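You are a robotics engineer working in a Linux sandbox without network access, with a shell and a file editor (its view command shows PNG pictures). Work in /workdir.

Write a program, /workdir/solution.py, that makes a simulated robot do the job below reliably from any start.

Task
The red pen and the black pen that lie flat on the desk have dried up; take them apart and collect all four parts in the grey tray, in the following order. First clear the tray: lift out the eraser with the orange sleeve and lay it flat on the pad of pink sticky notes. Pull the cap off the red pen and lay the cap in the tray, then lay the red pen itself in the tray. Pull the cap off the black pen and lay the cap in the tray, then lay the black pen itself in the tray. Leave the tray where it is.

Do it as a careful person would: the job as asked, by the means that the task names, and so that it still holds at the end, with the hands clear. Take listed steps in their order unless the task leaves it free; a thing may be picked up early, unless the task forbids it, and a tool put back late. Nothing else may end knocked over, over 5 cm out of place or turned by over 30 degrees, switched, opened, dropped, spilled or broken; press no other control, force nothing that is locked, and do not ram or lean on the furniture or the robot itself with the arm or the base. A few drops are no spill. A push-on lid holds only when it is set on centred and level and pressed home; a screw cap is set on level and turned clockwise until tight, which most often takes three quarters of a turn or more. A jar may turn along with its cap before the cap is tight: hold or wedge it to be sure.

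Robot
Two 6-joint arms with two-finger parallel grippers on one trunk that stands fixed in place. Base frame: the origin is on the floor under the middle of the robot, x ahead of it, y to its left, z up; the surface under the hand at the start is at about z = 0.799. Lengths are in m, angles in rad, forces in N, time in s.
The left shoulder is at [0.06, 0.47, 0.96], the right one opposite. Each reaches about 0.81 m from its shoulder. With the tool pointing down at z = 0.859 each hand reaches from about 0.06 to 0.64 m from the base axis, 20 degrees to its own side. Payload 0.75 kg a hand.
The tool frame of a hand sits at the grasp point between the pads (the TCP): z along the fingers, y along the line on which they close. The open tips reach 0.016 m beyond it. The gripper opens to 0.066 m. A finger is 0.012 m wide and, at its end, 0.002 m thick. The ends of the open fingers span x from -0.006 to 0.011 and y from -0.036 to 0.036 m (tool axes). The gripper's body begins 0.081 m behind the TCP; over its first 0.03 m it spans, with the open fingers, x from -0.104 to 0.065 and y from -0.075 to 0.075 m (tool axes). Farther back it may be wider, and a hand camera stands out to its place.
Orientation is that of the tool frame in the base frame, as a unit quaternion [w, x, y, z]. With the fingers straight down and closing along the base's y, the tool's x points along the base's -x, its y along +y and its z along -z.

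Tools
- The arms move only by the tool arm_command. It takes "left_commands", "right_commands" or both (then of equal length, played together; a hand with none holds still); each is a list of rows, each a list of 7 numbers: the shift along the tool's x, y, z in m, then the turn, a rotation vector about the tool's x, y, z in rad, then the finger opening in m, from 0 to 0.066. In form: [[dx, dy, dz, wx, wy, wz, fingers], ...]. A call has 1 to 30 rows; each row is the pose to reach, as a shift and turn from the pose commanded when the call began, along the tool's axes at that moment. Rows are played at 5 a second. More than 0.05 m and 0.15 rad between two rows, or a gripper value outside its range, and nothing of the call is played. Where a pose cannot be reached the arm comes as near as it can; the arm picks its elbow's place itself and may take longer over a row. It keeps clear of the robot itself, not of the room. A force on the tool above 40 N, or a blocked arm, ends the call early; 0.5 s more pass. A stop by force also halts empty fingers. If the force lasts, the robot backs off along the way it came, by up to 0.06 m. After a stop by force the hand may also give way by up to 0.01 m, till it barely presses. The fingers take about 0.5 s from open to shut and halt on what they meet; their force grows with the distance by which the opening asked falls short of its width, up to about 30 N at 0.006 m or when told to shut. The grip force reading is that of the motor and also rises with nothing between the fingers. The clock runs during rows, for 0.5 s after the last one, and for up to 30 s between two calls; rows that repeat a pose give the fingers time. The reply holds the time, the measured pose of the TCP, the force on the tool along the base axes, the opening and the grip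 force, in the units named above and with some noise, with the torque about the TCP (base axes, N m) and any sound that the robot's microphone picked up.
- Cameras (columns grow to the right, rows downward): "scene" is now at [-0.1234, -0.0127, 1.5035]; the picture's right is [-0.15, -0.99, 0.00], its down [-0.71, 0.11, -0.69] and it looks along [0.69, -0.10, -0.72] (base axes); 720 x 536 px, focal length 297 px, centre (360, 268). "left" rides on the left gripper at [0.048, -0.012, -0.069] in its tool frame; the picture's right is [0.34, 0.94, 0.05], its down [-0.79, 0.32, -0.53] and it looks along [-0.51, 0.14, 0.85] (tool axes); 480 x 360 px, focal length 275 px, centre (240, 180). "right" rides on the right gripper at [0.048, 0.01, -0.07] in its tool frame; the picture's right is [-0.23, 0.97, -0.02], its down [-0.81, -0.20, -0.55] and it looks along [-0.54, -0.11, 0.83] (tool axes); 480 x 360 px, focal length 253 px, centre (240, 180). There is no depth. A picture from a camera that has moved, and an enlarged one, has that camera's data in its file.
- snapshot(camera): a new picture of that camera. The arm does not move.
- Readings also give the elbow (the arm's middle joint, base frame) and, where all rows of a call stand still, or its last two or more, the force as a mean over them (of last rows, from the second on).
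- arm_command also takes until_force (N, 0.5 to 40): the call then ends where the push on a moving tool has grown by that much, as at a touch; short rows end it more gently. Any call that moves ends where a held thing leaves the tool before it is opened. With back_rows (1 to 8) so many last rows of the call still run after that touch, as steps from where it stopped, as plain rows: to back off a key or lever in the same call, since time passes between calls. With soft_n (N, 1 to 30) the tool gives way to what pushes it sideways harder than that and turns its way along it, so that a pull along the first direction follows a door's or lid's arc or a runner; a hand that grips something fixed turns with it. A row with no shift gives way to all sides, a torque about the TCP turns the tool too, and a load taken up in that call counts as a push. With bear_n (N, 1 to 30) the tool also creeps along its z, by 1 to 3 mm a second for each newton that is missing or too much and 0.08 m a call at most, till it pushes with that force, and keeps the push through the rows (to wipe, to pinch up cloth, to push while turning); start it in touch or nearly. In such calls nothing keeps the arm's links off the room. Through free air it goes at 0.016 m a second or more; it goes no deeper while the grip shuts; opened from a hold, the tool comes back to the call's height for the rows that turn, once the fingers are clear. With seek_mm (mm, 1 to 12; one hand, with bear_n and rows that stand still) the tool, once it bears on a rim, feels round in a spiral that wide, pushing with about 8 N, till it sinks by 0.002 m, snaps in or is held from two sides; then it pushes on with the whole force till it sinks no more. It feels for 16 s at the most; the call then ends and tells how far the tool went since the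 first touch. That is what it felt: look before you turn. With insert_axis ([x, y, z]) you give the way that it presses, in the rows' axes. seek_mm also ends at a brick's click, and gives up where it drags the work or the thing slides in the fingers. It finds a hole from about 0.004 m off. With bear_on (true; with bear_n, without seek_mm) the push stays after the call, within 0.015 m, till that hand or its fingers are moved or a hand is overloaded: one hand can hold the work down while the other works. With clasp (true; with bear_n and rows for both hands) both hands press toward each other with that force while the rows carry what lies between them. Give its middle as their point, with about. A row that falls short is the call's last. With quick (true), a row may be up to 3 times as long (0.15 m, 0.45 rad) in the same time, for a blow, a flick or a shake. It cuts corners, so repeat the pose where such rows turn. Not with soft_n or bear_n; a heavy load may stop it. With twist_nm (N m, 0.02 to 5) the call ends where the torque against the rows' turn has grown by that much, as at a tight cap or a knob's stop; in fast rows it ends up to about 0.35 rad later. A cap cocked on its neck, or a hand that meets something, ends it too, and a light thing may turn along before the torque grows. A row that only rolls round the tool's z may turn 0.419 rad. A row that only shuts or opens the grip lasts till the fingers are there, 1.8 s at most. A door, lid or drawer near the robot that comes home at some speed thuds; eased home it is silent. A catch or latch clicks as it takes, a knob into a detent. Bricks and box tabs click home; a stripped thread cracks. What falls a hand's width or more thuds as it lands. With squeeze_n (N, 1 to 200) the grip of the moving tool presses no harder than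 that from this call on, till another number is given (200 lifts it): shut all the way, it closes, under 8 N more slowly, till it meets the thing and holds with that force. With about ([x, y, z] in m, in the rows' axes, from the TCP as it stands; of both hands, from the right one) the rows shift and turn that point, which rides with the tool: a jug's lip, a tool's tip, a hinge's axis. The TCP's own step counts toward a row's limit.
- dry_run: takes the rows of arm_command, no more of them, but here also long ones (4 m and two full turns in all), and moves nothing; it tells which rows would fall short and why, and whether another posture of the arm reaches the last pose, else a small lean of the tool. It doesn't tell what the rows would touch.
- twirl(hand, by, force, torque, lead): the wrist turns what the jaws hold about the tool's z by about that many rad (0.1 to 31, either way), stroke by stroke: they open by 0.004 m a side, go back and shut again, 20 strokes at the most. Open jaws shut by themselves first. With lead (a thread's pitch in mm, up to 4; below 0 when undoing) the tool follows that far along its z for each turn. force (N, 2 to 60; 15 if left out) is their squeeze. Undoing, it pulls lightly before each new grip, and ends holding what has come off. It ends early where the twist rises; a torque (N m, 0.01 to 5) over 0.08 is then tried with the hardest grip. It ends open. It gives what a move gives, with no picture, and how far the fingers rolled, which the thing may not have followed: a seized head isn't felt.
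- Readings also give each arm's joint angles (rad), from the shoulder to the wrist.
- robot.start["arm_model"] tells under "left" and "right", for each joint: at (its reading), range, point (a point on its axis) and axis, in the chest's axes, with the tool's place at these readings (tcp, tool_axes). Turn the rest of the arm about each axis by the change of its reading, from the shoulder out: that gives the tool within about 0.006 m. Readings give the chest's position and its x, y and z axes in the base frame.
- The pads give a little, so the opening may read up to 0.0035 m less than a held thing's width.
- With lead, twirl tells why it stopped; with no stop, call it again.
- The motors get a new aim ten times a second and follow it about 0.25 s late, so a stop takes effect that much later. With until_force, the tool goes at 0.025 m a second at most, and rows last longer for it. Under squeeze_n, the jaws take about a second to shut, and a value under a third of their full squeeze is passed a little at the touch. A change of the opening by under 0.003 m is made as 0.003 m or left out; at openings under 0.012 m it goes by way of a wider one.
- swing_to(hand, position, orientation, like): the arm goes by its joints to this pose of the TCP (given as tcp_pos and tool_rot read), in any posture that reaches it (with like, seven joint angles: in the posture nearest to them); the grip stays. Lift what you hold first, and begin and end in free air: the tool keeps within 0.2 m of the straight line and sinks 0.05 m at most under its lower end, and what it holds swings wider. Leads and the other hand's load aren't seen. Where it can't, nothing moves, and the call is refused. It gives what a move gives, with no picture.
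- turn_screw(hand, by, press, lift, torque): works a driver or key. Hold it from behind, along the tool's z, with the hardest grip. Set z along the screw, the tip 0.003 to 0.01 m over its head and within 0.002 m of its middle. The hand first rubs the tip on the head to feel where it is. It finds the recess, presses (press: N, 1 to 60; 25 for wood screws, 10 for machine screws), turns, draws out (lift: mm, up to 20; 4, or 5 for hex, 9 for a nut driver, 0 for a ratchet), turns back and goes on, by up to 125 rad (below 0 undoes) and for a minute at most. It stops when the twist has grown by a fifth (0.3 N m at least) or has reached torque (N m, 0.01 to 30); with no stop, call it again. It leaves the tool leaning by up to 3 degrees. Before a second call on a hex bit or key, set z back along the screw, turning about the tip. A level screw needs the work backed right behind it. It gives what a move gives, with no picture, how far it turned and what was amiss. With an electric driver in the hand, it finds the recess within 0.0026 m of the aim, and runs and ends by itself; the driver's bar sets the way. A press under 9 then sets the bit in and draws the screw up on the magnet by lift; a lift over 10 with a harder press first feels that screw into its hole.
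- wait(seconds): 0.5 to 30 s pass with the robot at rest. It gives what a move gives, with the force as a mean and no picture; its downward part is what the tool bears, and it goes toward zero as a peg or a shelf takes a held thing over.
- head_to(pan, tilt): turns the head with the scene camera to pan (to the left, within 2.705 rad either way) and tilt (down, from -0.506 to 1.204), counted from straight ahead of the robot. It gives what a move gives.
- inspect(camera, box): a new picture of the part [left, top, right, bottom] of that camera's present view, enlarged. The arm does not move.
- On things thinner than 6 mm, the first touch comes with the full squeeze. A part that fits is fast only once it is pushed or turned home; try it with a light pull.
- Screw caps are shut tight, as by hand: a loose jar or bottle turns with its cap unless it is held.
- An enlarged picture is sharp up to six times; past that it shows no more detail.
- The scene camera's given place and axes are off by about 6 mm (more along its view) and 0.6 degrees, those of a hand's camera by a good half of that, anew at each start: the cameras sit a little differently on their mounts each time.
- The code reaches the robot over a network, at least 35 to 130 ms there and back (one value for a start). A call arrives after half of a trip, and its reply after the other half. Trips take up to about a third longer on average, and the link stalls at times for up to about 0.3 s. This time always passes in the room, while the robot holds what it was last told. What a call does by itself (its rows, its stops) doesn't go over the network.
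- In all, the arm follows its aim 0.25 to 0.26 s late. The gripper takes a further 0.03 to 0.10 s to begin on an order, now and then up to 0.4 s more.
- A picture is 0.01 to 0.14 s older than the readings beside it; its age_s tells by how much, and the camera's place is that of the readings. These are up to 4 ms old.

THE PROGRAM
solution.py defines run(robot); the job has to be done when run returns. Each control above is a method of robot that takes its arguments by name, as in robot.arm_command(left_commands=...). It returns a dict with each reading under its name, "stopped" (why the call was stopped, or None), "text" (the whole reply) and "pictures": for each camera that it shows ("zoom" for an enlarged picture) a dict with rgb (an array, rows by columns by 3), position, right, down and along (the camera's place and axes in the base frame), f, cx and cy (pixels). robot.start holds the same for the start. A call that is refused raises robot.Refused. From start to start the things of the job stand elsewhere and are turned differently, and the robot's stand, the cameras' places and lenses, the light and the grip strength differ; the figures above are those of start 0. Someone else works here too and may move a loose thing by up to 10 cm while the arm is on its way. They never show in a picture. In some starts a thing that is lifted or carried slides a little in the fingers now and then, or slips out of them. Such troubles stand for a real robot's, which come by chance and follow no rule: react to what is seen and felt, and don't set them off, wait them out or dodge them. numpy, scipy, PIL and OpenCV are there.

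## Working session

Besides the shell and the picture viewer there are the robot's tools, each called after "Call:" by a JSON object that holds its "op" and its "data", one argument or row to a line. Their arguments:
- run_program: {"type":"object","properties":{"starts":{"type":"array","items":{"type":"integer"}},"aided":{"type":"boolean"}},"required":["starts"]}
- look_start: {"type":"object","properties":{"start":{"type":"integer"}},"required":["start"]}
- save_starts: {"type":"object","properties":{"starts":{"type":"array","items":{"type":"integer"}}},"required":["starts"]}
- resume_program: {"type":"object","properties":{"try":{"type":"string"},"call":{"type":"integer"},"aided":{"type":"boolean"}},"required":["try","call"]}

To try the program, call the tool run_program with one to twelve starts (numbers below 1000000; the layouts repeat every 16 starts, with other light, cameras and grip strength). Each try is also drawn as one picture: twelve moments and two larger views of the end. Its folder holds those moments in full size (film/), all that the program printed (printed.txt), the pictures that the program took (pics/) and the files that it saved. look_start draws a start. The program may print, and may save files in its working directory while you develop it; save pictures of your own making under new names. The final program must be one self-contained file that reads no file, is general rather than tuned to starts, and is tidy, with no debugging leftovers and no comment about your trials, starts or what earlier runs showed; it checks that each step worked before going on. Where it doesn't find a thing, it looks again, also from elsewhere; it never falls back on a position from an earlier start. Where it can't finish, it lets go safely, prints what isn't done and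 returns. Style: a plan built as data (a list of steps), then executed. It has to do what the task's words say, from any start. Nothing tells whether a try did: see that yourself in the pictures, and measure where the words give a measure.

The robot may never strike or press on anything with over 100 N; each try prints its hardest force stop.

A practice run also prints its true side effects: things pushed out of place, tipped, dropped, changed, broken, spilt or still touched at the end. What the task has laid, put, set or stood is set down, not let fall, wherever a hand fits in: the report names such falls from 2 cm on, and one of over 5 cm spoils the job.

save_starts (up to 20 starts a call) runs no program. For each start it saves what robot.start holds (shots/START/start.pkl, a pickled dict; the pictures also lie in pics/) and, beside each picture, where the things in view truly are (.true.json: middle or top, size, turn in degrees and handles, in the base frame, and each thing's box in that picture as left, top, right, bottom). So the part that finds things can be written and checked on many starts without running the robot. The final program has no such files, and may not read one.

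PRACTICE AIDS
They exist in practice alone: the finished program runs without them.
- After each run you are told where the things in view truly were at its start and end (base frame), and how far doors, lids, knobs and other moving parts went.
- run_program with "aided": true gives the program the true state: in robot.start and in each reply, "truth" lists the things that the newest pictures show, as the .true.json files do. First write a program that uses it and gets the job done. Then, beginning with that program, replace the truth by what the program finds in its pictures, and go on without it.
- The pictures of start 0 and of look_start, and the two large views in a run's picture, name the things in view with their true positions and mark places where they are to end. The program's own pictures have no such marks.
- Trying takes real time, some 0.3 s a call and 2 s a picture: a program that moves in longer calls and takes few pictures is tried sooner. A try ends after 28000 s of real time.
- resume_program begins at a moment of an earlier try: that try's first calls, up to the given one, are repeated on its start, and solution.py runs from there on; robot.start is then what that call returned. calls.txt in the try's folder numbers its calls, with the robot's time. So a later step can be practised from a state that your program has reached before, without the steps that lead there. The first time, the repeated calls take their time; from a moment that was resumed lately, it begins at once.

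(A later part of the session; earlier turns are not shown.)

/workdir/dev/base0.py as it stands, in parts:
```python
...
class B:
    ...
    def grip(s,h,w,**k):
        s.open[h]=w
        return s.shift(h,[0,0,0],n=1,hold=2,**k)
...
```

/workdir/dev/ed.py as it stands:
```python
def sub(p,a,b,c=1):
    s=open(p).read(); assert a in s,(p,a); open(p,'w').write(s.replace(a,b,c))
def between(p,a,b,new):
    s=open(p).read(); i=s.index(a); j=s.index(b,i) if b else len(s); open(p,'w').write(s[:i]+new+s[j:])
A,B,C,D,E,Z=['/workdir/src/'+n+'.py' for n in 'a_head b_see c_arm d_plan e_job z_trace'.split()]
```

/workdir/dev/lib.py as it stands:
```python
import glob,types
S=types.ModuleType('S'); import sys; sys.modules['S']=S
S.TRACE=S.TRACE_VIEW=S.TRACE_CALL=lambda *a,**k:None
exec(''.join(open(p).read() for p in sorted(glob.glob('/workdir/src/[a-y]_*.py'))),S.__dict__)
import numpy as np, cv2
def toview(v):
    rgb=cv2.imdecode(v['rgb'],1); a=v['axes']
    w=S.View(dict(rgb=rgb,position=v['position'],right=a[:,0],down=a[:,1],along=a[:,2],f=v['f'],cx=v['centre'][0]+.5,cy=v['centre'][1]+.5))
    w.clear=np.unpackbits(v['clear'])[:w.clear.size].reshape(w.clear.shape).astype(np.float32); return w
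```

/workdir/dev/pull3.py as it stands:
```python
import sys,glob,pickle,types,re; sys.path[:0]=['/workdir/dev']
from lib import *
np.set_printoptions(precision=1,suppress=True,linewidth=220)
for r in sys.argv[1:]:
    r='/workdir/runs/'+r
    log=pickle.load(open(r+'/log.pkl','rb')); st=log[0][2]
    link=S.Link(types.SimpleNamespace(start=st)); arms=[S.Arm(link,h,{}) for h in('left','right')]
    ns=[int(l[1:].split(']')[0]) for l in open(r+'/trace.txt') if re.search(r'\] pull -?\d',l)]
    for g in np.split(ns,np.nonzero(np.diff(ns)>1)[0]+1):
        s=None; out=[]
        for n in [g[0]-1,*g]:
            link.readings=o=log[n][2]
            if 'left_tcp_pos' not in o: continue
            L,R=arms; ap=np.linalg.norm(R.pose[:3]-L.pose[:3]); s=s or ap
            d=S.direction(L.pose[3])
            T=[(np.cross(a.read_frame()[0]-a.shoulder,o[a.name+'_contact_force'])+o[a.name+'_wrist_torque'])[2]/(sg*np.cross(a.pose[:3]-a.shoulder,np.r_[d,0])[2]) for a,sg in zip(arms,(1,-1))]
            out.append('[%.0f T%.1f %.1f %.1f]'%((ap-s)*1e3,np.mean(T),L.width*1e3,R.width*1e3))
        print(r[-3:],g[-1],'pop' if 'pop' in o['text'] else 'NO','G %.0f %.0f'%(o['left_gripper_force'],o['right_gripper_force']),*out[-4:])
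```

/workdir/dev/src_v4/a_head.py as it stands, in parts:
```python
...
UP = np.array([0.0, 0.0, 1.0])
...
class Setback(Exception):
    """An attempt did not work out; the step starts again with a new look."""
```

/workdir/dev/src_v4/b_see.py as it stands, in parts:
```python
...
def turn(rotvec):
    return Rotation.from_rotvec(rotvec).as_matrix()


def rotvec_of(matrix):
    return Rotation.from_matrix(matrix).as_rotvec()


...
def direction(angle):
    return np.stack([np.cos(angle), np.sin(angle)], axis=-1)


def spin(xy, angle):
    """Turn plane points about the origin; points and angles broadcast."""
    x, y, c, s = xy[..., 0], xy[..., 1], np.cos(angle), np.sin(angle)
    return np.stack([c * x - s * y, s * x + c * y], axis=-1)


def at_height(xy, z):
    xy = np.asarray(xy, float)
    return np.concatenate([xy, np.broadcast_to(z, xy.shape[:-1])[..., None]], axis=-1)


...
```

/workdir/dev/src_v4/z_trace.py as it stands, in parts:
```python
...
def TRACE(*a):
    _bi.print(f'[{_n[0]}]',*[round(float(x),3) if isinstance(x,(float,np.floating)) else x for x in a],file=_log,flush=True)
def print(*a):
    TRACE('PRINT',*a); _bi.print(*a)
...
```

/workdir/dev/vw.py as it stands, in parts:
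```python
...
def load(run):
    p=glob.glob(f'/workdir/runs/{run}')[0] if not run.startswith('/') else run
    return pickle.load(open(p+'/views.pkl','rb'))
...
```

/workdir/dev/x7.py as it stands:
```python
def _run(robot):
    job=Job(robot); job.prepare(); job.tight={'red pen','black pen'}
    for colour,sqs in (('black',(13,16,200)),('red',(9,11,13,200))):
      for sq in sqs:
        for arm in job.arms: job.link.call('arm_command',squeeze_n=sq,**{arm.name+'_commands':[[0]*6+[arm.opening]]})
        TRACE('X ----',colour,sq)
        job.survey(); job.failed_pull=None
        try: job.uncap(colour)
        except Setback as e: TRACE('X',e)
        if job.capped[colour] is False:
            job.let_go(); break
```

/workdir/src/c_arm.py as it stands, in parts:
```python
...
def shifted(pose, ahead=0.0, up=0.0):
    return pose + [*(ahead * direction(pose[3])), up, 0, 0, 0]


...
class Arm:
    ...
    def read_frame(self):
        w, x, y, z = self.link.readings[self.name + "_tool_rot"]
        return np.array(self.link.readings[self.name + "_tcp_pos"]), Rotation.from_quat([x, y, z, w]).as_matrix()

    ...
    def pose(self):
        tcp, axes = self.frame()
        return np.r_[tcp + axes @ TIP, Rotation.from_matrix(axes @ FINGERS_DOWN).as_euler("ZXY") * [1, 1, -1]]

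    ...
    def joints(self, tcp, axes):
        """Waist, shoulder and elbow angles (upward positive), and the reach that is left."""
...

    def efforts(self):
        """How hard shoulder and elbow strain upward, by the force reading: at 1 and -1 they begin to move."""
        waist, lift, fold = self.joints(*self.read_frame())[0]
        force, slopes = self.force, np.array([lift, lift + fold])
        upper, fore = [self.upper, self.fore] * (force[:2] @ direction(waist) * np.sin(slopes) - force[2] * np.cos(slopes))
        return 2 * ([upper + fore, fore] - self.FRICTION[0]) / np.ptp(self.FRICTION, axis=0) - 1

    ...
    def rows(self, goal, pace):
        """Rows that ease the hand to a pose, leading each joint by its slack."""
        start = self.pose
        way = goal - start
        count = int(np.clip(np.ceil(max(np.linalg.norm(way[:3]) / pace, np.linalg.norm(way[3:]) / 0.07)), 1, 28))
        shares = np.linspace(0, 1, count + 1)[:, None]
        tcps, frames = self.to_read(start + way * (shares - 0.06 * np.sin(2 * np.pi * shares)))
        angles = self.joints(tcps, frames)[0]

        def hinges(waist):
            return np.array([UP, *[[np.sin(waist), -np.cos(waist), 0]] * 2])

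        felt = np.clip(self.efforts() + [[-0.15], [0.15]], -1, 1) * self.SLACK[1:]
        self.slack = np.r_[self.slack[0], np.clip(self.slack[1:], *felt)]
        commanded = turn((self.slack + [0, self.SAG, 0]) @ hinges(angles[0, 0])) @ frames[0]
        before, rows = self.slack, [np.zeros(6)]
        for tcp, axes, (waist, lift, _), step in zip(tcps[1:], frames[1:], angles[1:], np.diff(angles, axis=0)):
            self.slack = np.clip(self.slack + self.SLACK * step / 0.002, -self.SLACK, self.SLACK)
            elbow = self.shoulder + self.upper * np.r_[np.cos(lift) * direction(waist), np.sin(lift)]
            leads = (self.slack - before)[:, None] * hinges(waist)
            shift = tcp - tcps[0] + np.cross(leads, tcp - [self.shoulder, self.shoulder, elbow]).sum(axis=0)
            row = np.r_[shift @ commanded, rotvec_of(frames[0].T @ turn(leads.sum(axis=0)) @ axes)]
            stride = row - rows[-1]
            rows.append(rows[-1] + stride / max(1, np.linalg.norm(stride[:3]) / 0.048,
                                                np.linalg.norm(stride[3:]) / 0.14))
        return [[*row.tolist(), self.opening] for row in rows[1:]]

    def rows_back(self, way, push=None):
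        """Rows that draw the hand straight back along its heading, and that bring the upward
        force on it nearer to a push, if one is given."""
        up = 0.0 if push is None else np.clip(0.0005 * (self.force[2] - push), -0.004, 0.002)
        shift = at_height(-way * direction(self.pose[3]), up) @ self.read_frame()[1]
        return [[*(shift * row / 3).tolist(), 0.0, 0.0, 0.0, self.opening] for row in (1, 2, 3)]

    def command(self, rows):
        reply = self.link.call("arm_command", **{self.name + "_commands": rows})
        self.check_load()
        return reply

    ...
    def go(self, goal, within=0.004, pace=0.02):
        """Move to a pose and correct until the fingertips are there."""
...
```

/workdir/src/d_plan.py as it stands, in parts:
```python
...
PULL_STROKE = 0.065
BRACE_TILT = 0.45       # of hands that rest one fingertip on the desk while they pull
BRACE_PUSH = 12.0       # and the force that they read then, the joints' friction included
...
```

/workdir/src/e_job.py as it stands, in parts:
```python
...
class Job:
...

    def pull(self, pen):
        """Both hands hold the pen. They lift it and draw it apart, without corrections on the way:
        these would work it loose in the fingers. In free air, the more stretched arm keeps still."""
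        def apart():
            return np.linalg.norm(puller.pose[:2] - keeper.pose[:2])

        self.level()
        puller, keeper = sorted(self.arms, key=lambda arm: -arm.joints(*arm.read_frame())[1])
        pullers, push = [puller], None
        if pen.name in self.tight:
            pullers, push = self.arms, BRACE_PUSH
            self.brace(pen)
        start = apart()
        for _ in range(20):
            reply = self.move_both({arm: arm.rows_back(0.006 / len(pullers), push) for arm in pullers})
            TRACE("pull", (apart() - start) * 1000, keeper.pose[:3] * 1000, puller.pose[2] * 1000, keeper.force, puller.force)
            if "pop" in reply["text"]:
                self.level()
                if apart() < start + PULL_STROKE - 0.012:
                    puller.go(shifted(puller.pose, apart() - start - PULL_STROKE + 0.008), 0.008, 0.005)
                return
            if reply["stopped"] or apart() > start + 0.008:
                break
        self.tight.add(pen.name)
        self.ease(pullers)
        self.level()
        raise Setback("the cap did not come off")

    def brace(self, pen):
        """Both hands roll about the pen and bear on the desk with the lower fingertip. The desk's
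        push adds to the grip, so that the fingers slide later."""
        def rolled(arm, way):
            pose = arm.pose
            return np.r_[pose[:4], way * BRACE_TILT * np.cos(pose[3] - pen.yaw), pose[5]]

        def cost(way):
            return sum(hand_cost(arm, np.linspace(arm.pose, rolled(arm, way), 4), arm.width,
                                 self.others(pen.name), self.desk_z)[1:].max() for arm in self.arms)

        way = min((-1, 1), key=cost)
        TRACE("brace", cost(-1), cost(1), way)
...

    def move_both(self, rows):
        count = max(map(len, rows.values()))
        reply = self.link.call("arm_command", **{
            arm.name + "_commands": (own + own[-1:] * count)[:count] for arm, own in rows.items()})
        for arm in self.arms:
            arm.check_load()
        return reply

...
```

```bash
cd /workdir && python3 dev/pull3.py 031_start115; grep "\] X\|brace\|level\|NOTE" runs/031_start115/trace.txt | sed 's/array//g; s/  */ /g' | cut -c1-200
```

```text
115 65 NO G 16 13 [0 T0.0 6.6 12.3] [0 T0.8 6.6 12.3] [1 T4.3 6.6 12.3] [1 T-1.2 6.6 12.3]
115 136 NO G 16 13 [0 T1.2 6.6 12.3] [1 T3.3 6.6 12.3] [3 T5.8 6.6 12.3] [4 T3.8 6.6 12.3]
115 200 NO G 22 22 [0 T-0.0 6.6 11.9] [0 T0.2 6.6 11.9] [0 T2.0 6.6 11.9] [0 T1.6 6.6 11.9]
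115 264 NO G 16 8 [0 T-2.6 6.6 12.6] [-0 T-3.1 6.6 12.6] [0 T-4.0 6.6 12.6] [0 T7.7 6.6 12.6]
115 330 NO G 18 10 [0 T-5.8 6.6 12.3] [0 T-5.0 6.6 11.9] [0 T-3.3 6.6 12.3] [0 T6.5 6.6 12.3]
115 396 NO G 19 11 [-0 T-6.2 6.6 12.3] [-0 T-4.2 6.6 11.9] [-0 T-3.2 6.6 12.3] [0 T7.2 6.6 12.3]
115 470 NO G 22 22 [0 T-6.7 6.6 11.9] [0 T-5.9 6.6 11.9] [0 T-5.3 6.6 11.9] [-0 T3.9 6.6 11.9]
[20] X ---- black 13
[52] level [(([384.1, -18. , 808.7]), ([-100.4, 0.1, 36.2]), ([ 2. , -3.2, -7.6])), (([369.1, -98. , 808.9]), ([79.3, -0.7, 36.2]), ([ 5.7, 6.9, -9.7]))]
[52] brace 5.137 inf -1
[58] braced [(([383.2, -20.1, 802.7]), ([-100.8, -25.6, 36.5]), ([-10.7, 10.3, 11.2])), (([369.4, -96.8, 803.2]), ([79.6, 26.2, 36.8]), ([-14.7, -9.5, 12.3]))]
[65] NOTE arm_command stopped in row 3 (left hand): the force on the tool passed its limit at 40 N (the readings are from after the stop); the commanded pose is now the measured one []
[66] level [(([386.3, -17.7, 811.1]), ([-101.8, -0.1, 39.2]), ([ 19. , -14.1, -6.4])), (([371.4, -97.9, 812.5]), ([80.4, -0. , 39.8]), ([12.3, 6.3, -7.4]))]
[75] X the cap did not come off
[77] X ---- black 16
[119] level [(([385.2, -19.3, 807.4]), ([-98.3, 0.2, 36.4]), ([ -3.1, 1.5, -10.1])), (([373.7, -98.3, 807.4]), ([81.7, -0.2, 36.5]), ([-2.1, 0.7, -8.2]))]
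[119] brace 5.159 inf -1
[127] braced [(([387.8, -21.7, 802.8]), ([-99.3, -25.1, 37.6]), ([-5.8, 7.7, 12.1])), (([376.3, -97.7, 803.4]), ([81.4, 26. , 37.1]), ([-10.4, -10.1, 12.8]))]
[136] NOTE arm_command stopped in row 2 (left hand): the force on the tool passed its limit at 40 N (the readings are from after the stop); the commanded pose is now the measured one []
[137] level [(([386.4, -17.7, 810.5]), ([-100.1, -0.3, 40.7]), ([ 18.7, -14.3, -7.8])), (([ 374.8, -100.2, 811.6]), ([83. , 0.3, 40.4]), ([12.1, 6.7, -6.7]))]
[146] X the cap did not come off
[148] X ---- black 200
[187] level [(([383. , -20.6, 806.6]), ([-98.3, -0. , 36.4]), ([-3.8, 1.5, -8.3])), (([371.4, -98.4, 806.8]), ([81.1, -0.4, 36.5]), ([-1.2, 0.5, -9.5]))]
[187] brace 5.155 inf -1
[193] braced [(([383.6, -22.4, 802.8]), ([-99.2, -25.8, 37.1]), ([-12.7, 12.7, 11.8])), (([372.3, -97. , 803.1]), ([81.5, 26.5, 37.2]), ([-12.5, -9. , 12.3]))]
[200] NOTE arm_command stopped in row 3 (left hand): the force on the tool passed its limit at 40 N (the readings are from after the stop); the commanded pose is now the measured one []
[201] level [(([385.5, -19.5, 810.8]), ([-99.6, -0.5, 39.5]), ([ 18.3, -14.7, -7.2])), (([373.5, -97.3, 811.8]), ([82.3, 0.1, 40.1]), ([12.6, 7.6, -8. ]))]
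[210] X the cap did not come off
[212] X ---- red 9
[253] level [(([447.4, -37.7, 808.5]), ([-87.3, 0.1, 36.6]), ([-3.1, 2.5, -8.3])), (([ 453. , -115.6, 808.7]), ([92.5, -0.4, 36.5]), ([ -0.7, 0.3, -10. ]))]
[253] brace 6.923 inf -1
[260] braced [(([450.4, -37.8, 803. ]), ([-87.8, -25.3, 37.6]), ([-2.8, 4.1, 10.1])), (([ 456. , -113. , 803.2]), ([92.8, 25.6, 37.2]), ([-12.2, -8.6, 10.7]))]
[264] NOTE arm_command stopped in row 3 (left hand): the force on the tool passed its limit at 40 N (the readings are from after the stop); the commanded pose is now the measured one []
[265] level [(([450.3, -36.3, 809.4]), ([-88.2, -0.7, 39.6]), ([ 20.3, -17.1, -7.4])), (([ 454.5, -114.2, 811.5]), ([93.5, 0.4, 38.1]), ([17.2, 7.3, -7.7]))]
[274] X the cap did not come off
[276] X ---- red 11
[319] level [(([443.7, -37.2, 805.8]), ([-88.3, -0.1, 36.1]), ([-0.6, 0.4, -8. ])), (([ 446.6, -119.3, 805.8]), ([91.7, -0. , 36.1]), ([ 0.6, 0.9, -10.1]))]
[319] brace 7.178 inf -1
[325] braced [(([444.9, -38. , 803.1]), ([-88.5, -25.7, 36.9]), ([-24.2, 21. , 10.1])), (([ 448.7, -117.4, 803.2]), ([92.1, 25.6, 36.6]), ([-1.3, -3.3, 11.3]))]
[330] NOTE arm_command stopped in row 3 (left hand): the force on the tool passed its limit at 40 N (the readings are from after the stop); the commanded pose is now the measured one []
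[331] level [(([444.2, -37. , 809.3]), ([-89. , -0.5, 39. ]), ([ 19.8, -18. , -7.8])), (([ 447.2, -118.9, 810. ]), ([92.6, 0.5, 38.4]), ([16. , 8.5, -7. ]))]
[341] X the cap did not come off
[343] X ---- red 13
[383] level [(([442.1, -37.6, 806.9]), ([-87.5, 0.1, 35.9]), ([-1.9, 1.8, -9.1])), (([ 446.1, -115.5, 807.1]), ([92.4, -0.3, 36.3]), ([-2.5, -1.4, -8.2]))]
[383] brace 6.517 inf -1
[391] braced [(([444.9, -39.8, 802.8]), ([-88.3, -25.3, 37.5]), ([-28.2, 25.2, 11.2])), (([ 448.2, -115.5, 802.7]), ([92.5, 26.1, 36.9]), ([-13.3, -9. , 12.3]))]
[396] NOTE arm_command stopped in row 2 (left hand): the force on the tool passed its limit at 40 N (the readings are from after the stop); the commanded pose is now the measured one []
[397] level [(([444.2, -38.7, 810.2]), ([-88.9, -0.4, 39.7]), ([ 19.4, -16.3, -5.7])), (([ 446.8, -116.9, 810.8]), ([92.8, 0.4, 38.2]), ([16.4, 8.2, -7.1]))]
[408] X the cap did not come off
[410] X ---- red 200
[452] level [(([441.4, -34.7, 805.6]), ([-86.6, 0. , 35.9]), ([-1.7, 0.2, -9.8])), (([ 447.2, -117.6, 805.8]), ([93.3, 0. , 35.9]), ([-2.3, -1.1, -8.8]))]
[453] level [(([442.1, -34.4, 809.2]), ([-86.6, 0. , 35.9]), ([-3.1, 2.6, -8.5])), (([ 447.7, -117.3, 809.3]), ([93.3, 0.1, 35.9]), ([-1.3, 0.9, -9.3]))]
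[453] brace 6.019 inf -1
[459] NOTE arm_command stopped in row 3 (left hand): the force on the tool passed its limit at 40 N (the readings are from after the stop); the commanded pose is now the measured one []
[465] braced [(([443.8, -37.7, 803. ]), ([-87.9, -25.4, 37.6]), ([-22.8, 23.6, 11.1])), (([ 449.4, -117.9, 802.6]), ([93.5, 25.5, 37.1]), ([-4.4, -5.8, 11.6]))]
[470] NOTE arm_command stopped in row 3 (left hand): the force on the tool passed its limit at 40 N (the readings are from after the stop); the commanded pose is now the measured one []
[471] level [(([444.7, -36.9, 811.6]), ([-87.9, -0.6, 40.2]), ([ 19.5, -16.3, -6.4])), (([ 449.5, -119.9, 811. ]), ([93.7, 0.4, 38.6]), ([16.9, 7.3, -7.7]))]
[482] X the cap did not come off
```

```bash
cd /workdir && cat > dev/fl.py <<'EOF'
import sys,pickle,numpy as np
np.set_printoptions(precision=2,suppress=True,linewidth=220)
log=pickle.load(open(f'/workdir/runs/{sys.argv[1]}/log.pkl','rb'))
f=lambda a,p='%.0f': ' '.join(p%x for x in a)
for n in range(int(sys.argv[2]),int(sys.argv[3])+1):
    o=log[n][2]
    if 'left_tcp_pos' in o: print(n,' || '.join(f(np.array(o[h+'_tcp_pos'])*1e3,'%.1f')+' F '+f(o[h+'_contact_force'])+' M '+f(o[h+'_wrist_torque'],'%.1f')+' q '+f(np.array(o[h+'_joint angles'])[[1,3,4,5]],'%.2f') for h in('left','right')))
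EOF
python3 dev/fl.py 031_start115 187 201; python3 dev/fl.py 031_start115 453 471;  python3 dev/fl.py 030_start115 76 80
```

```text
187 384.1 -13.6 829.2 F -4 2 -8 M -0.2 -0.2 0.3 q 0.72 1.40 0.78 0.73 || 373.3 -96.3 827.1 F -1 0 -10 M -0.0 -0.2 -0.3 q 0.44 1.95 1.08 0.42
188 390.8 -16.5 830.8 F -22 16 3 M -0.1 -0.3 0.2 q 0.96 0.97 0.82 1.25 || 381.3 -96.1 828.2 F -13 -6 3 M -0.1 -0.4 -0.2 q 0.60 1.71 1.00 0.92
189 391.0 -16.6 826.9 F -19 16 4 M 0.0 -0.0 0.0 q 0.98 0.96 0.82 1.26 || 381.2 -96.3 824.0 F -10 -5 4 M 0.0 0.2 0.3 q 0.61 1.70 1.01 0.92
190 391.1 -16.4 824.5 F -10 9 5 M 0.1 0.3 -0.3 q 0.98 0.96 0.82 1.25 || 381.3 -96.4 821.8 F -12 -7 7 M -0.1 0.1 0.1 q 0.62 1.70 1.02 0.92
191 391.8 -16.4 823.7 F -9 8 8 M 0.2 0.3 -0.3 q 0.98 0.96 0.82 1.25 || 381.6 -96.3 821.7 F -8 -5 10 M -0.2 0.1 0.2 q 0.62 1.70 1.02 0.92
192 391.9 -16.4 823.7 F -10 10 10 M 0.2 0.3 -0.3 q 0.98 0.96 0.82 1.25 || 381.7 -96.3 821.6 F -10 -8 11 M -0.2 0.0 0.1 q 0.62 1.70 1.02 0.92
193 392.0 -16.4 823.6 F -13 13 12 M 0.3 0.2 -0.3 q 0.98 0.96 0.83 1.25 || 381.8 -96.3 821.6 F -12 -9 12 M -0.2 0.0 0.1 q 0.62 1.70 1.02 0.92
194 392.7 -16.3 823.6 F 14 -13 9 M 0.3 0.3 -0.4 q 0.98 0.97 0.84 1.25 || 382.7 -96.2 821.6 F -0 0 10 M -0.1 0.4 0.3 q 0.62 1.70 1.03 0.92
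195 392.8 -16.2 823.6 F 14 -14 10 M 0.3 0.2 -0.3 q 0.98 0.97 0.84 1.25 || 382.8 -96.4 821.6 F 5 7 7 M -0.1 0.4 0.3 q 0.62 1.71 1.04 0.91
196 392.8 -16.0 823.6 F 18 -21 9 M 0.3 0.2 -0.3 q 0.98 0.98 0.85 1.24 || 382.9 -96.6 821.5 F 8 10 8 M -0.1 0.4 0.3 q 0.62 1.71 1.05 0.91
197 392.8 -15.9 823.6 F 20 -24 8 M 0.2 0.1 -0.2 q 0.97 0.99 0.86 1.23 || 382.9 -96.8 821.5 F 12 16 7 M -0.0 0.3 0.3 q 0.62 1.72 1.06 0.91
198 392.7 -15.8 823.6 F 21 -26 8 M 0.2 0.1 -0.2 q 0.97 1.00 0.86 1.23 || 382.8 -97.0 821.4 F 14 18 8 M 0.0 0.2 0.3 q 0.62 1.72 1.07 0.91
199 392.5 -15.7 823.5 F 22 -29 8 M 0.1 0.1 -0.2 q 0.96 1.02 0.87 1.22 || 382.7 -97.2 821.4 F 16 22 8 M 0.1 0.2 0.3 q 0.62 1.73 1.08 0.90
200 391.8 -15.6 823.7 F -7 6 1 M 0.1 -0.1 -0.0 q 0.96 1.02 0.87 1.21 || 382.4 -97.2 821.6 F -0 -1 1 M -0.2 -0.3 -0.1 q 0.61 1.74 1.09 0.90
201 386.9 -11.7 833.1 F 18 -15 -7 M 0.3 0.2 -0.2 q 0.72 1.41 0.87 0.75 || 375.4 -96.3 831.8 F 13 8 -8 M 0.1 0.3 0.3 q 0.44 1.97 1.25 0.46
453 441.9 -26.5 831.7 F -3 3 -8 M -0.2 -0.2 0.1 q 0.82 1.19 0.64 0.72 || 447.1 -114.2 830.7 F -1 1 -9 M 0.1 -0.4 -0.3 q 0.60 1.63 0.85 0.75
454 448.0 -28.3 833.1 F -27 21 3 M -0.1 -0.4 0.1 q 1.09 0.72 0.79 1.24 || 454.2 -113.7 830.3 F -17 -8 4 M 0.0 -0.3 -0.1 q 0.82 1.25 0.80 1.26
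455 447.7 -28.4 830.1 F -26 21 4 M 0.0 -0.1 -0.1 q 1.09 0.72 0.80 1.24 || 453.8 -113.7 827.4 F -15 -8 4 M 0.0 0.1 0.2 q 0.83 1.25 0.80 1.26
456 447.9 -28.3 826.9 F -15 13 4 M 0.2 0.1 -0.3 q 1.10 0.72 0.80 1.24 || 453.7 -113.7 824.1 F -11 -6 5 M -0.0 0.3 0.3 q 0.84 1.25 0.80 1.25
457 448.3 -28.2 825.4 F -16 13 4 M 0.2 0.1 -0.3 q 1.10 0.72 0.80 1.24 || 454.0 -113.5 822.5 F -7 -5 6 M -0.1 0.4 0.3 q 0.84 1.25 0.80 1.25
458 448.6 -28.1 823.7 F -24 21 8 M 0.2 0.2 -0.4 q 1.10 0.72 0.80 1.23 || 454.2 -113.5 822.4 F -15 -8 9 M -0.2 0.2 0.3 q 0.84 1.25 0.81 1.25
459 449.3 -28.7 823.8 F -3 3 2 M 0.1 -0.2 0.1 q 1.11 0.71 0.81 1.24 || 454.5 -114.1 822.6 F -11 -6 2 M -0.2 -0.4 -0.1 q 0.84 1.25 0.81 1.25
460 449.3 -28.7 823.8 F -1 2 2 M 0.3 0.1 -0.3 q 1.11 0.71 0.81 1.24 || 454.5 -114.1 822.6 F -8 -5 4 M -0.2 0.1 0.1 q 0.84 1.25 0.81 1.25
461 449.8 -28.8 824.0 F 5 -2 4 M 0.3 0.2 -0.4 q 1.11 0.71 0.81 1.23 || 455.0 -114.4 822.6 F -12 -7 6 M -0.3 0.3 0.3 q 0.84 1.25 0.81 1.25
462 450.0 -28.8 823.9 F -21 20 8 M 0.4 0.1 -0.3 q 1.11 0.71 0.81 1.23 || 455.5 -114.4 822.4 F -7 -5 9 M -0.3 0.4 0.4 q 0.84 1.25 0.81 1.25
463 450.1 -28.7 823.9 F -24 22 10 M 0.4 0.1 -0.3 q 1.11 0.71 0.81 1.23 || 455.6 -114.4 822.3 F -8 -7 10 M -0.3 0.4 0.3 q 0.84 1.25 0.81 1.25
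464 450.8 -29.0 823.8 F 2 2 9 M 0.4 0.3 -0.4 q 1.11 0.71 0.81 1.23 || 455.9 -114.7 822.3 F -4 -6 11 M -0.3 0.5 0.4 q 0.84 1.25 0.81 1.25
465 450.9 -29.0 823.8 F -23 24 11 M 0.3 0.1 -0.3 q 1.11 0.71 0.81 1.23 || 456.1 -114.7 822.3 F -4 -6 12 M -0.3 0.5 0.4 q 0.84 1.25 0.81 1.25
466 451.4 -28.6 823.6 F 22 -14 10 M 0.4 0.3 -0.4 q 1.11 0.72 0.83 1.22 || 456.4 -114.8 822.3 F -7 -5 10 M -0.3 0.4 0.3 q 0.84 1.25 0.81 1.25
467 451.4 -28.4 823.7 F 24 -19 7 M 0.3 0.2 -0.3 q 1.10 0.74 0.84 1.21 || 456.5 -114.8 822.4 F 6 3 10 M -0.3 0.4 0.4 q 0.84 1.25 0.82 1.25
468 451.4 -28.3 823.6 F 24 -22 7 M 0.2 0.1 -0.3 q 1.09 0.76 0.85 1.19 || 456.6 -115.0 822.3 F 16 10 10 M -0.3 0.4 0.4 q 0.84 1.26 0.83 1.24
469 451.3 -28.2 823.7 F 25 -24 8 M 0.2 0.1 -0.2 q 1.09 0.78 0.85 1.19 || 456.5 -115.1 822.3 F 17 11 10 M -0.3 0.3 0.3 q 0.84 1.26 0.84 1.24
470 450.6 -28.5 823.9 F -10 7 1 M 0.1 -0.3 0.2 q 1.07 0.80 0.86 1.17 || 456.1 -115.2 822.6 F -10 -6 2 M -0.3 -0.4 -0.2 q 0.84 1.27 0.84 1.24
471 444.7 -27.7 833.8 F 20 -16 -6 M 0.1 0.3 0.0 q 0.83 1.21 0.78 0.71 || 449.1 -117.6 832.2 F 17 7 -8 M -0.1 0.3 0.2 q 0.60 1.64 0.93 0.78
76 379.4 -21.2 821.3 F -6 -0 10 M -0.1 -0.1 0.2 q 0.65 1.67 1.39 0.26 || 365.8 -118.4 819.1 F 6 30 8 M -0.3 0.1 -0.2 q 0.39 2.19 2.39 0.28
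77 377.8 -23.4 821.5 F -4 -4 8 M -0.1 -0.2 0.2 q 0.65 1.67 1.40 0.26 || 364.6 -120.7 819.2 F 8 34 9 M -0.3 0.1 -0.1 q 0.39 2.20 2.40 0.30
78 376.9 -24.8 821.3 F -4 -7 9 M -0.1 -0.2 0.3 q 0.65 1.67 1.42 0.26 || 364.3 -122.7 819.0 F 8 35 8 M -0.2 0.1 -0.3 q 0.39 2.21 2.37 0.31
79 376.0 -25.7 821.3 F -5 -6 10 M -0.0 -0.4 0.4 q 0.65 1.67 1.44 0.26 || 363.5 -124.1 818.9 F 7 36 8 M -0.2 0.1 -0.3 q 0.38 2.22 2.37 0.31
80 377.7 -24.9 821.0 F -5 -2 10 M -0.2 0.0 0.3 q 0.65 1.67 1.45 0.26 || 363.7 -133.1 818.8 F 1 23 16 M -0.2 0.2 -0.1 q 0.37 2.24 2.37 0.32
```

```bash
cd /workdir && PYTHONPATH=dev python3 - <<'EOF'
from ed import *
between(C,'    def rows_back(self','    def command(self','''    def rows_back(self, way):
        """Rows that draw the hand straight back along its heading."""
        return self.rows_by(at_height(-way * direction(self.pose[3]), 0.0), np.zeros(3))

    def rows_straining(self, force):
        """Rows that move the joints' aims of a blocked arm so that its force reading comes nearer to this."""
        tcp, axes = self.read_frame()
        hinges, levers = self.hinges(tcp, self.joints(tcp, axes)[0])
        leads = levers @ (self.force - force) / self.STIFFNESS
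        leads = 0.8 * leads / max(1, np.abs(leads).max() / 0.012)
        return self.rows_by(leads @ levers, leads @ hinges)

    def rows_by(self, shift, rotvec):
        last = np.ravel([shift, rotvec] @ self.read_frame()[1])
        return [[*(last * row / 3).tolist(), self.opening] for row in (1, 2, 3)]

''')
sub(C,'''    SAG = ''','''    STIFFNESS = np.array([220, 180, 290])       # of waist, shoulder and elbow
    SAG = ''')
sub(C,'''    def efforts(self):''','''    def hinges(self, tcp, angles):
        """Axes of waist, shoulder and elbow at these angles, and how a turn about each shifts the TCP."""
        waist, lift, _ = angles
        hinges = np.array([UP, *[[np.sin(waist), -np.cos(waist), 0]] * 2])
        elbow = self.shoulder + self.upper * np.r_[np.cos(lift) * direction(waist), np.sin(lift)]
        return hinges, np.cross(hinges, tcp - [self.shoulder, self.shoulder, elbow])

    def efforts(self):''')
between(C,'''
        def hinges(waist):''','''            stride = row''','''        felt = np.clip(self.efforts() + [[-0.15], [0.15]], -1, 1) * self.SLACK[1:]
        self.slack = np.r_[self.slack[0], np.clip(self.slack[1:], *felt)]
        commanded = turn((self.slack + [0, self.SAG, 0]) @ self.hinges(tcps[0], angles[0])[0]) @ frames[0]
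        before, rows = self.slack, [np.zeros(6)]
        for tcp, axes, posture, step in zip(tcps[1:], frames[1:], angles[1:], np.diff(angles, axis=0)):
            self.slack = np.clip(self.slack + self.SLACK * step / 0.002, -self.SLACK, self.SLACK)
            lead_turn, lead_shift = (self.slack - before) @ np.array(self.hinges(tcp, posture))
            row = np.r_[(tcp - tcps[0] + lead_shift) @ commanded, rotvec_of(frames[0].T @ turn(lead_turn) @ axes)]
''')
between(E,'    def pull(self, pen):','    def move_both(self','''    def pull(self, pen):
        """Both hands hold the pen. They lift it and draw it apart, without corrections on the way:
        these would work it loose in the fingers."""
        def apart():
            return np.linalg.norm(puller.pose[:2] - keeper.pose[:2])

        self.level()
        puller, keeper = sorted(self.arms, key=lambda arm: -arm.joints(*arm.read_frame())[1])
        start = apart()
        braced = pen.name in self.tight
        for rows in self.braced_pull(pen) if braced else ({puller: puller.rows_back(0.006)} for _ in range(20)):
            reply = self.move_both(rows)
            TRACE("pull", (apart() - start) * 1000, keeper.pose[:3] * 1000, puller.pose[2] * 1000, keeper.force, puller.force)
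            if reply["stopped"] or apart() > start + 0.008 or "pop" in reply["text"]:
                break
        if braced or "pop" not in reply["text"]:
            self.relax()
            self.level()
        if "pop" not in reply["text"]:
            self.tight.add(pen.name)
            raise Setback("the cap did not come off")
        if apart() < start + PULL_STROKE - 0.012:
            puller.go(shifted(puller.pose, apart() - start - PULL_STROKE + 0.008), 0.008, 0.005)

    def braced_pull(self, pen):
        """Rows, call by call, for a cap that holds better than the grip. Both hands roll about the
        pen and rest the lower fingertip on the desk, whose push adds to the grip. Then they pull
        ever harder, mostly from the waist, which has the least friction."""
        def rolled(arm):
            return np.r_[arm.pose[:4], -arm.side * BRACE_TILT, arm.pose[5]]

        def force(arm, pull):
            waist = arm.joints(*arm.read_frame())[0][0]
            return np.r_[spin(np.array([0.4, -arm.side]) * pull, waist), BRACE_PUSH]

        yield {arm: arm.rows(rolled(arm), 0.01) for arm in self.arms}
        for pull in np.r_[np.zeros(5), np.arange(2, 31, 2)]:
            yield {arm: arm.rows_straining(force(arm, pull)) for arm in self.arms}

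    def level(self):
        """Bring both hands upright and just clear of the desk."""
        for _ in range(4):
            if any(arm.pose[2] < self.desk_z + 0.006 or abs(arm.pose[4]) > 0.1 for arm in self.arms):
                self.move_both({arm: arm.rows(np.r_[arm.pose[:2], self.desk_z + 0.01, arm.pose[3], 0, arm.pose[5]], 0.05)
                                for arm in self.arms})
                TRACE("level", [(a.pose[:3] * 1000, np.degrees(a.pose[3:]), a.force) for a in self.arms])

    def relax(self):
        """Take the tension out of a pull."""
        for _ in range(12):
            if max(np.linalg.norm(arm.force) for arm in self.arms) > 6:
                self.move_both({arm: arm.rows_straining(np.zeros(3)) for arm in self.arms})

''')
EOF
sed -i "s/(('black',(13,16,200)),('red',(9,11,13,200)))/(('black',(14,200)),('red',(10,200)))/" dev/x7.py
sed -n '/def rows(self/,/def rows_back/p' src/c_arm.py; python3 build.py exp dev/x7.py
```

```text
    def rows(self, goal, pace):
        """Rows that ease the hand to a pose, leading each joint by its slack."""
        start = self.pose
        way = goal - start
        count = int(np.clip(np.ceil(max(np.linalg.norm(way[:3]) / pace, np.linalg.norm(way[3:]) / 0.07)), 1, 28))
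        shares = np.linspace(0, 1, count + 1)[:, None]
        tcps, frames = self.to_read(start + way * (shares - 0.06 * np.sin(2 * np.pi * shares)))
        angles = self.joints(tcps, frames)[0]
        felt = np.clip(self.efforts() + [[-0.15], [0.15]], -1, 1) * self.SLACK[1:]
        self.slack = np.r_[self.slack[0], np.clip(self.slack[1:], *felt)]
        commanded = turn((self.slack + [0, self.SAG, 0]) @ self.hinges(tcps[0], angles[0])[0]) @ frames[0]
        before, rows = self.slack, [np.zeros(6)]
        for tcp, axes, posture, step in zip(tcps[1:], frames[1:], angles[1:], np.diff(angles, axis=0)):
            self.slack = np.clip(self.slack + self.SLACK * step / 0.002, -self.SLACK, self.SLACK)
            lead_turn, lead_shift = (self.slack - before) @ np.array(self.hinges(tcp, posture))
            row = np.r_[(tcp - tcps[0] + lead_shift) @ commanded, rotvec_of(frames[0].T @ turn(lead_turn) @ axes)]
            stride = row - rows[-1]
            rows.append(rows[-1] + stride / max(1, np.linalg.norm(stride[:3]) / 0.048,
                                                np.linalg.norm(stride[3:]) / 0.14))
        return [[*row.tolist(), self.opening] for row in rows[1:]]

    def rows_back(self, way):
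1498 lines
```

Call:
{"op": "run_program", "data": {
  "starts": [115],
  "aided": true
}}

```text
start 115: the program ran to its end; ended at 384 s after 335 calls; force stops 1, the hardest at 40 N; side effects: the hand isn't clear of pen red/cap; picture: runs/032_start115/film.png
truly, at the start (base frame, m): eraser middle [0.586, 0.0, 0.811], turned -11.0 degrees; pink sticky notes middle [0.489, 0.169, 0.807], turned -178.0 degrees; red pen middle [0.446, -0.062, 0.807], turned 2.0 degrees; grey stamp tray middle [0.586, 0.0, 0.812], turned -11.0 degrees; grey stamp tray top [0.586, 0.0, 0.805], turned -11.0 degrees; black pen middle [0.377, -0.047, 0.807], turned -11.0 degrees; black pen cap middle [0.367, -0.098, 0.808], turned -11.0 degrees; red pen cap middle [0.449, -0.113, 0.808], turned 2.0 degrees; stamped sheet middle [0.578, -0.315, 0.802], its own corners [[0.483, -0.206, 0.804], [0.473, -0.419, 0.802], [0.677, -0.427, 0.805], [0.683, -0.212, 0.802]], 100% lying open; blank white sheet middle [0.567, 0.358, 0.802], its own corners [[0.489, 0.46, 0.804], [0.498, 0.25, 0.805], [0.645, 0.256, 0.802], [0.636, 0.466, 0.802]], 100% lying open
truly, at the end (base frame, m): eraser middle [0.586, 0.0, 0.811], turned -11.0 degrees; pink sticky notes middle [0.489, 0.169, 0.807], turned -178.0 degrees; red pen middle [0.475, -0.038, 0.805], turned 6.0 degrees; grey stamp tray middle [0.586, 0.0, 0.812], turned -11.0 degrees; grey stamp tray top [0.586, 0.0, 0.805], turned -11.0 degrees; black pen middle [0.414, -0.02, 0.805], turned -10.0 degrees; red pen cap middle [0.459, -0.144, 0.807], turned 2.0 degrees; black pen cap middle [0.392, -0.122, 0.807], turned -13.0 degrees; stamped sheet middle [0.578, -0.315, 0.802], its own corners [[0.483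, -0.206, 0.804], [0.473, -0.419, 0.802], [0.677, -0.427, 0.805], [0.683, -0.212, 0.802]], 100% lying open; blank white sheet middle [0.567, 0.358, 0.802], its own corners [[0.489, 0.46, 0.804], [0.498, 0.25, 0.805], [0.645, 0.256, 0.802], [0.636, 0.466, 0.802]], 100% lying open; violet ink pad lid middle [0.475, -0.528, 0.813], turned to -0.0 degrees (shut 0.0, open 178.0); violet ink pad middle [0.475, -0.529, 0.806], turned -55.0 degrees
truly, parts that move: violet ink pad lid turns from 0 (shut) to 178 (open) degrees: -0 at the start, -0 to -0 on the way, -0 at the end; red ink pad lid turns from 0 (shut) to 178 (open) degrees: -0 at the start, -0 to -0 on the way, -0 at the end
```

```bash
cd /workdir && python3 dev/pull3.py 032_start115; grep "\] X\|brace\|level\|NOTE" runs/032_start115/trace.txt | sed 's/array//g; s/  */ /g' | cut -c1-200
```

```text
115 73 NO G 17 14 [-0 T31.8 6.6 12.6] [1 T29.6 6.6 12.6] [4 T31.4 6.6 12.9] [6 T31.6 6.6 12.9]
115 152 pop G 22 22 [-3 T26.6 6.6 11.5] [-2 T22.1 6.6 11.9] [-2 T31.9 6.6 11.9] [25 T14.7 6.6 11.5]
115 241 NO G 19 10 [-1 T21.9 7.0 12.3] [-1 T33.8 7.0 12.3] [-1 T22.9 7.0 12.3] [-1 T4.6 7.0 12.6]
115 316 pop G 22 22 [-2 T16.0 6.6 11.9] [-2 T15.0 6.6 11.5] [-2 T17.8 6.6 11.5] [22 T14.2 7.3 11.5]
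[20] X ---- black 14
[52] level [(([384.3, -20.4, 808.3]), ([-100.6, 0.2, 36.5]), ([-3.1, 2.9, -9.1])), (([370. , -98.6, 808.6]), ([79. , -0.4, 36.1]), ([ 8.2, 9. , -9.2]))]
[83] level [(([397.2, -11.3, 810.4]), ([-99.5, 0.3, 36.3]), ([ 15.9, -18.5, -5.9])), (([ 377.9, -105.9, 810.7]), ([77.8, -0.5, 35.7]), ([13.1, 12.6, -8.4]))]
[91] X the cap did not come off
[93] X ---- black 200
[133] level [(([399.9, -10.1, 806.6]), ([-100.6, 0.1, 36.3]), ([ 3. , -4.2, -8.2])), (([386.1, -90.1, 807.3]), ([79. , -0.3, 35.9]), ([ 1.3, 2.2, -8.9]))]
[152] NOTE arm_command None ['heard: pop']
[165] level [(([429.2, 13.8, 810.6]), ([-97.4, -0.4, 36.1]), ([ 18.1, -14.8, -6.6])), (([ 399.9, -105.9, 814.3]), ([76. , -0.6, 35.8]), ([12.9, 9. , -8. ]))]
[179] X ---- red 10
[219] level [(([446.4, -36.3, 804. ]), ([-87. , -0.4, 36.3]), ([-3.6, 3.7, -7.9])), (([ 449.9, -117.1, 803.6]), ([92.3, 0.3, 35.9]), ([12.5, 5.4, -9.1]))]
[220] level [(([447.8, -36.6, 810.9]), ([-87. , -0. , 36.6]), ([ 17.1, -17.1, -5.9])), (([ 451.5, -117.1, 811.1]), ([92.2, -0.2, 35.7]), ([14. , 7.8, -9.1]))]
[241] NOTE arm_command stopped in row 2 (left hand): the force on the tool passed its limit at 40 N (the readings are from after the stop); the commanded pose is now the measured one []
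[246] level [(([441.2, -36.8, 807.3]), ([-86.8, -0.6, 37.8]), ([ 21.8, -15.3, -7.7])), (([ 447. , -118.7, 809.9]), ([91.7, 0. , 37.8]), ([15.5, 5.8, -6.5]))]
[255] X the cap did not come off
[257] X ---- red 200
[299] level [(([440.9, -35.6, 805.8]), ([-86.4, -0.2, 35.9]), ([-2. , 2.1, -8. ])), (([ 447.3, -116. , 806.1]), ([93.6, 0. , 35.8]), ([-1.9, -0.9, -9.5]))]
[316] NOTE arm_command None ['heard: pop']
[322] level [(([474.3, -10.3, 810.7]), ([-82.7, -0. , 36.3]), ([ 20.7, -16. , -7.1])), (([ 462. , -134.6, 814.1]), ([92. , -1.1, 35.9]), ([16. , 9. , -7.2]))]
```

```bash
cd /workdir && sed -i "s/+' M '+f(o\[h+'_wrist_torque'\],'%.1f')+' q '+f(np.array(o\[h+'_joint angles'\])\[\[1,3,4,5\]\],'%.2f')/+' w %.1f'%(o[h+'_width']*1e3)/" dev/fl.py;  python3 dev/fl.py 032_start115 62 74; echo; python3 dev/fl.py 032_start115 133 168; echo; python3 dev/fl.py 032_start115 299 323
```

```text
62 391.0 -17.2 823.4 F -5 0 16 w 6.6 || 377.6 -97.5 821.6 F 1 7 11 w 12.3
63 391.0 -17.2 823.4 F -18 9 15 w 6.6 || 377.9 -97.9 821.7 F -1 9 10 w 12.3
64 391.3 -17.2 823.4 F 14 -19 17 w 6.6 || 377.9 -98.0 821.7 F 2 12 11 w 12.3
65 391.3 -17.1 823.4 F 11 -19 14 w 6.6 || 378.1 -98.1 821.7 F -8 11 14 w 12.3
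66 391.4 -17.0 823.4 F -8 -8 14 w 6.6 || 378.4 -98.1 821.7 F -7 12 12 w 12.3
67 391.6 -16.7 823.4 F 4 -19 10 w 6.6 || 378.3 -98.2 821.6 F -0 17 15 w 12.3
68 391.7 -16.7 823.4 F -9 -11 11 w 6.6 || 378.5 -98.4 821.7 F -2 20 11 w 12.3
69 392.0 -16.5 823.3 F -14 -12 12 w 6.6 || 379.4 -99.0 821.8 F 2 23 12 w 12.3
70 392.4 -16.6 823.1 F -6 -21 16 w 6.6 || 380.5 -101.2 821.9 F -11 18 10 w 12.6
71 393.0 -15.9 823.3 F -11 -17 13 w 6.6 || 381.2 -101.6 821.9 F -1 23 14 w 12.6
72 394.5 -15.1 823.3 F 1 -30 14 w 6.6 || 382.9 -103.8 821.8 F -7 22 13 w 12.9
73 395.7 -14.4 823.4 F 2 -31 12 w 6.6 || 384.5 -105.2 821.8 F -4 26 13 w 12.9
74 401.9 -10.7 823.4 F -26 -4 9 w 7.0 || 385.3 -105.8 822.0 F 2 24 10 w 12.9

133 400.5 -2.7 829.3 F 3 -4 -8 w 6.6 || 386.5 -87.3 827.4 F 1 2 -9 w 11.9
134 405.6 -5.0 830.5 F -24 18 2 w 6.6 || 392.5 -86.7 827.3 F -13 -8 4 w 11.9
135 404.8 -5.1 826.8 F -7 5 4 w 6.6 || 391.5 -87.2 823.5 F -8 -5 4 w 11.9
136 403.6 -4.9 823.8 F 5 -4 9 w 6.6 || 390.6 -86.9 822.0 F -3 -3 10 w 11.9
137 403.6 -4.9 823.7 F -14 11 10 w 6.6 || 390.7 -86.9 822.0 F 2 2 11 w 11.9
138 403.7 -4.8 823.6 F -16 14 13 w 6.6 || 390.8 -86.9 821.9 F -2 -2 12 w 11.9
139 403.9 -4.7 823.5 F 10 -4 16 w 6.6 || 390.8 -86.9 821.9 F 6 2 12 w 11.9
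140 404.0 -4.8 823.6 F -8 7 11 w 6.6 || 390.9 -87.0 821.9 F -6 -1 11 w 11.9
141 404.1 -4.7 823.5 F -15 12 16 w 6.6 || 391.0 -87.1 821.9 F 3 5 13 w 11.9
142 404.2 -4.8 823.6 F 22 -18 18 w 6.6 || 391.1 -87.1 821.9 F 5 8 11 w 11.9
143 404.2 -4.7 823.6 F -6 2 14 w 6.6 || 391.1 -87.2 821.9 F -1 6 11 w 11.5
144 404.4 -4.6 823.6 F 18 -22 14 w 6.6 || 391.5 -87.2 821.8 F 2 11 9 w 11.9
145 404.4 -4.6 823.7 F -14 -0 10 w 6.6 || 391.6 -87.3 821.8 F -9 10 12 w 11.5
146 404.6 -4.6 823.5 F 20 -26 13 w 6.6 || 391.7 -87.3 821.7 F -0 11 12 w 11.5
147 404.7 -4.6 823.6 F -22 3 10 w 6.6 || 391.8 -87.4 821.7 F -5 14 14 w 11.5
148 405.0 -4.6 823.2 F 3 -16 15 w 6.6 || 392.0 -87.6 821.8 F 1 18 11 w 11.5
149 405.0 -4.5 823.2 F -8 -11 13 w 6.6 || 392.1 -87.5 821.9 F -6 19 12 w 11.5
150 405.2 -4.5 823.2 F 12 -30 13 w 6.6 || 392.9 -87.9 821.9 F -2 22 12 w 11.9
151 405.2 -4.5 823.2 F -11 -15 13 w 6.6 || 393.0 -88.0 821.9 F -5 23 11 w 11.9
152 418.2 8.4 823.2 F -3 -12 16 w 6.6 || 405.8 -102.7 821.7 F -4 9 18 w 11.5
153 419.2 8.9 823.3 F 10 -19 12 w 6.6 || 406.2 -103.1 821.7 F -1 8 13 w 11.5
154 419.4 9.3 823.3 F 8 -16 10 w 6.6 || 406.2 -103.2 821.7 F -4 5 10 w 11.5
155 419.9 9.8 823.5 F -0 -7 7 w 6.6 || 406.3 -103.6 821.8 F -8 3 7 w 11.5
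156 420.3 10.3 823.6 F -2 -6 4 w 6.6 || 406.1 -103.5 821.9 F 4 4 5 w 11.5
157 422.8 12.2 823.5 F 13 -13 1 w 6.6 || 406.2 -103.6 822.0 F -8 -2 2 w 11.5
158 426.5 14.2 823.9 F -6 2 -2 w 6.6 || 406.5 -103.5 822.0 F 4 3 2 w 11.5
159 426.7 14.2 823.8 F 6 -5 0 w 6.6 || 406.6 -103.6 822.1 F 0 2 -1 w 11.5
160 429.5 16.3 824.0 F -6 4 -2 w 6.6 || 406.6 -103.6 822.1 F 1 0 -0 w 11.5
161 430.0 16.1 823.8 F 7 -4 1 w 6.6 || 406.6 -103.6 822.1 F -0 -0 0 w 11.5
162 432.4 16.1 824.5 F 17 -14 -2 w 6.6 || 406.6 -103.6 822.1 F 0 -0 0 w 11.5
163 435.8 18.7 825.0 F 4 -4 -3 w 6.6 || 406.6 -103.6 822.1 F 0 0 0 w 11.5
164 437.2 19.6 825.6 F -12 8 -3 w 6.6 || 406.6 -103.6 822.1 F -5 -3 0 w 11.5
165 429.7 21.2 833.3 F 18 -15 -7 w 6.6 || 400.0 -103.0 834.4 F 13 9 -8 w 11.9
166 429.3 20.6 833.2 F 20 -15 -5 w 6.6 || 396.7 -117.1 835.1 F 12 10 -8 w 11.9
167 429.4 20.4 832.9 F 5 -2 4 w 6.6 || 396.6 -117.2 835.2 F 12 9 -7 w 11.9
168 429.7 21.0 830.0 F 5 -4 5 w 6.6 || 396.6 -117.2 835.2 F 11 10 -8 w 11.9

299 441.1 -27.7 828.3 F -2 2 -8 w 6.6 || 447.6 -112.8 827.2 F -2 -1 -10 w 11.9
300 449.2 -28.3 829.3 F -27 20 4 w 6.6 || 455.8 -111.0 826.9 F -19 -8 4 w 11.9
301 448.3 -28.4 825.6 F -6 6 4 w 6.6 || 455.0 -111.1 823.6 F -2 -1 4 w 11.9
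302 447.8 -28.1 823.9 F 12 -8 8 w 6.6 || 454.8 -111.2 822.5 F -13 -6 8 w 11.9
303 447.9 -28.0 823.9 F 6 -6 8 w 6.6 || 454.9 -111.3 822.4 F 3 -1 12 w 11.9
304 448.1 -27.9 823.8 F -25 18 10 w 6.6 || 454.9 -111.3 822.4 F -12 -7 11 w 11.9
305 448.3 -27.8 823.8 F 5 -5 13 w 6.6 || 455.0 -111.4 822.3 F 13 4 14 w 11.9
306 448.3 -27.8 823.8 F -14 10 11 w 6.6 || 455.0 -111.4 822.3 F -3 -1 12 w 11.9
307 448.5 -28.1 823.7 F -7 5 14 w 6.6 || 455.1 -111.5 822.3 F -1 2 13 w 11.9
308 448.6 -28.1 823.7 F 11 -11 14 w 6.6 || 455.1 -111.5 822.3 F -3 3 12 w 11.9
309 448.8 -28.1 823.6 F 9 -11 13 w 6.6 || 455.3 -111.7 822.2 F 5 7 13 w 11.9
310 448.8 -28.0 823.7 F -26 13 10 w 6.6 || 455.3 -111.7 822.3 F -6 4 12 w 11.9
311 448.9 -27.7 823.6 F 18 -21 14 w 6.6 || 455.5 -111.8 822.2 F 14 17 13 w 11.9
312 448.9 -27.7 823.7 F -4 -7 12 w 6.6 || 455.4 -111.8 822.3 F -7 10 9 w 11.9
313 449.0 -27.6 823.6 F -3 -12 13 w 6.6 || 455.6 -111.8 822.2 F -1 13 13 w 11.9
314 449.3 -27.6 823.6 F 10 -23 12 w 6.6 || 455.7 -111.9 822.2 F -3 16 12 w 11.5
315 450.5 -27.8 823.6 F 7 -23 10 w 6.6 || 455.9 -112.0 822.2 F 0 19 13 w 11.5
316 463.3 -15.9 823.9 F -10 -4 12 w 7.3 || 464.3 -125.0 822.2 F -0 10 18 w 11.5
317 467.0 -12.2 823.8 F 19 -20 9 w 7.3 || 465.1 -125.8 822.3 F -7 6 12 w 11.5
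318 469.7 -9.4 824.1 F -16 7 8 w 7.7 || 465.2 -126.0 822.4 F 9 11 9 w 11.5
319 471.8 -8.0 824.0 F 6 -6 5 w 6.6 || 465.6 -127.4 822.4 F -3 4 6 w 11.5
320 476.0 -4.6 824.0 F 10 -8 0 w 6.6 || 465.6 -127.5 822.5 F -3 2 5 w 11.5
321 481.2 -2.2 826.4 F -5 2 -1 w 6.6 || 465.3 -127.3 822.6 F 3 3 2 w 11.5
322 474.2 -2.3 833.2 F 21 -16 -7 w 6.6 || 461.9 -131.4 835.2 F 16 9 -7 w 11.9
323 474.2 -2.0 833.0 F 22 -17 -7 w 6.6 || 461.3 -142.2 836.4 F 16 8 -6 w 11.9
```

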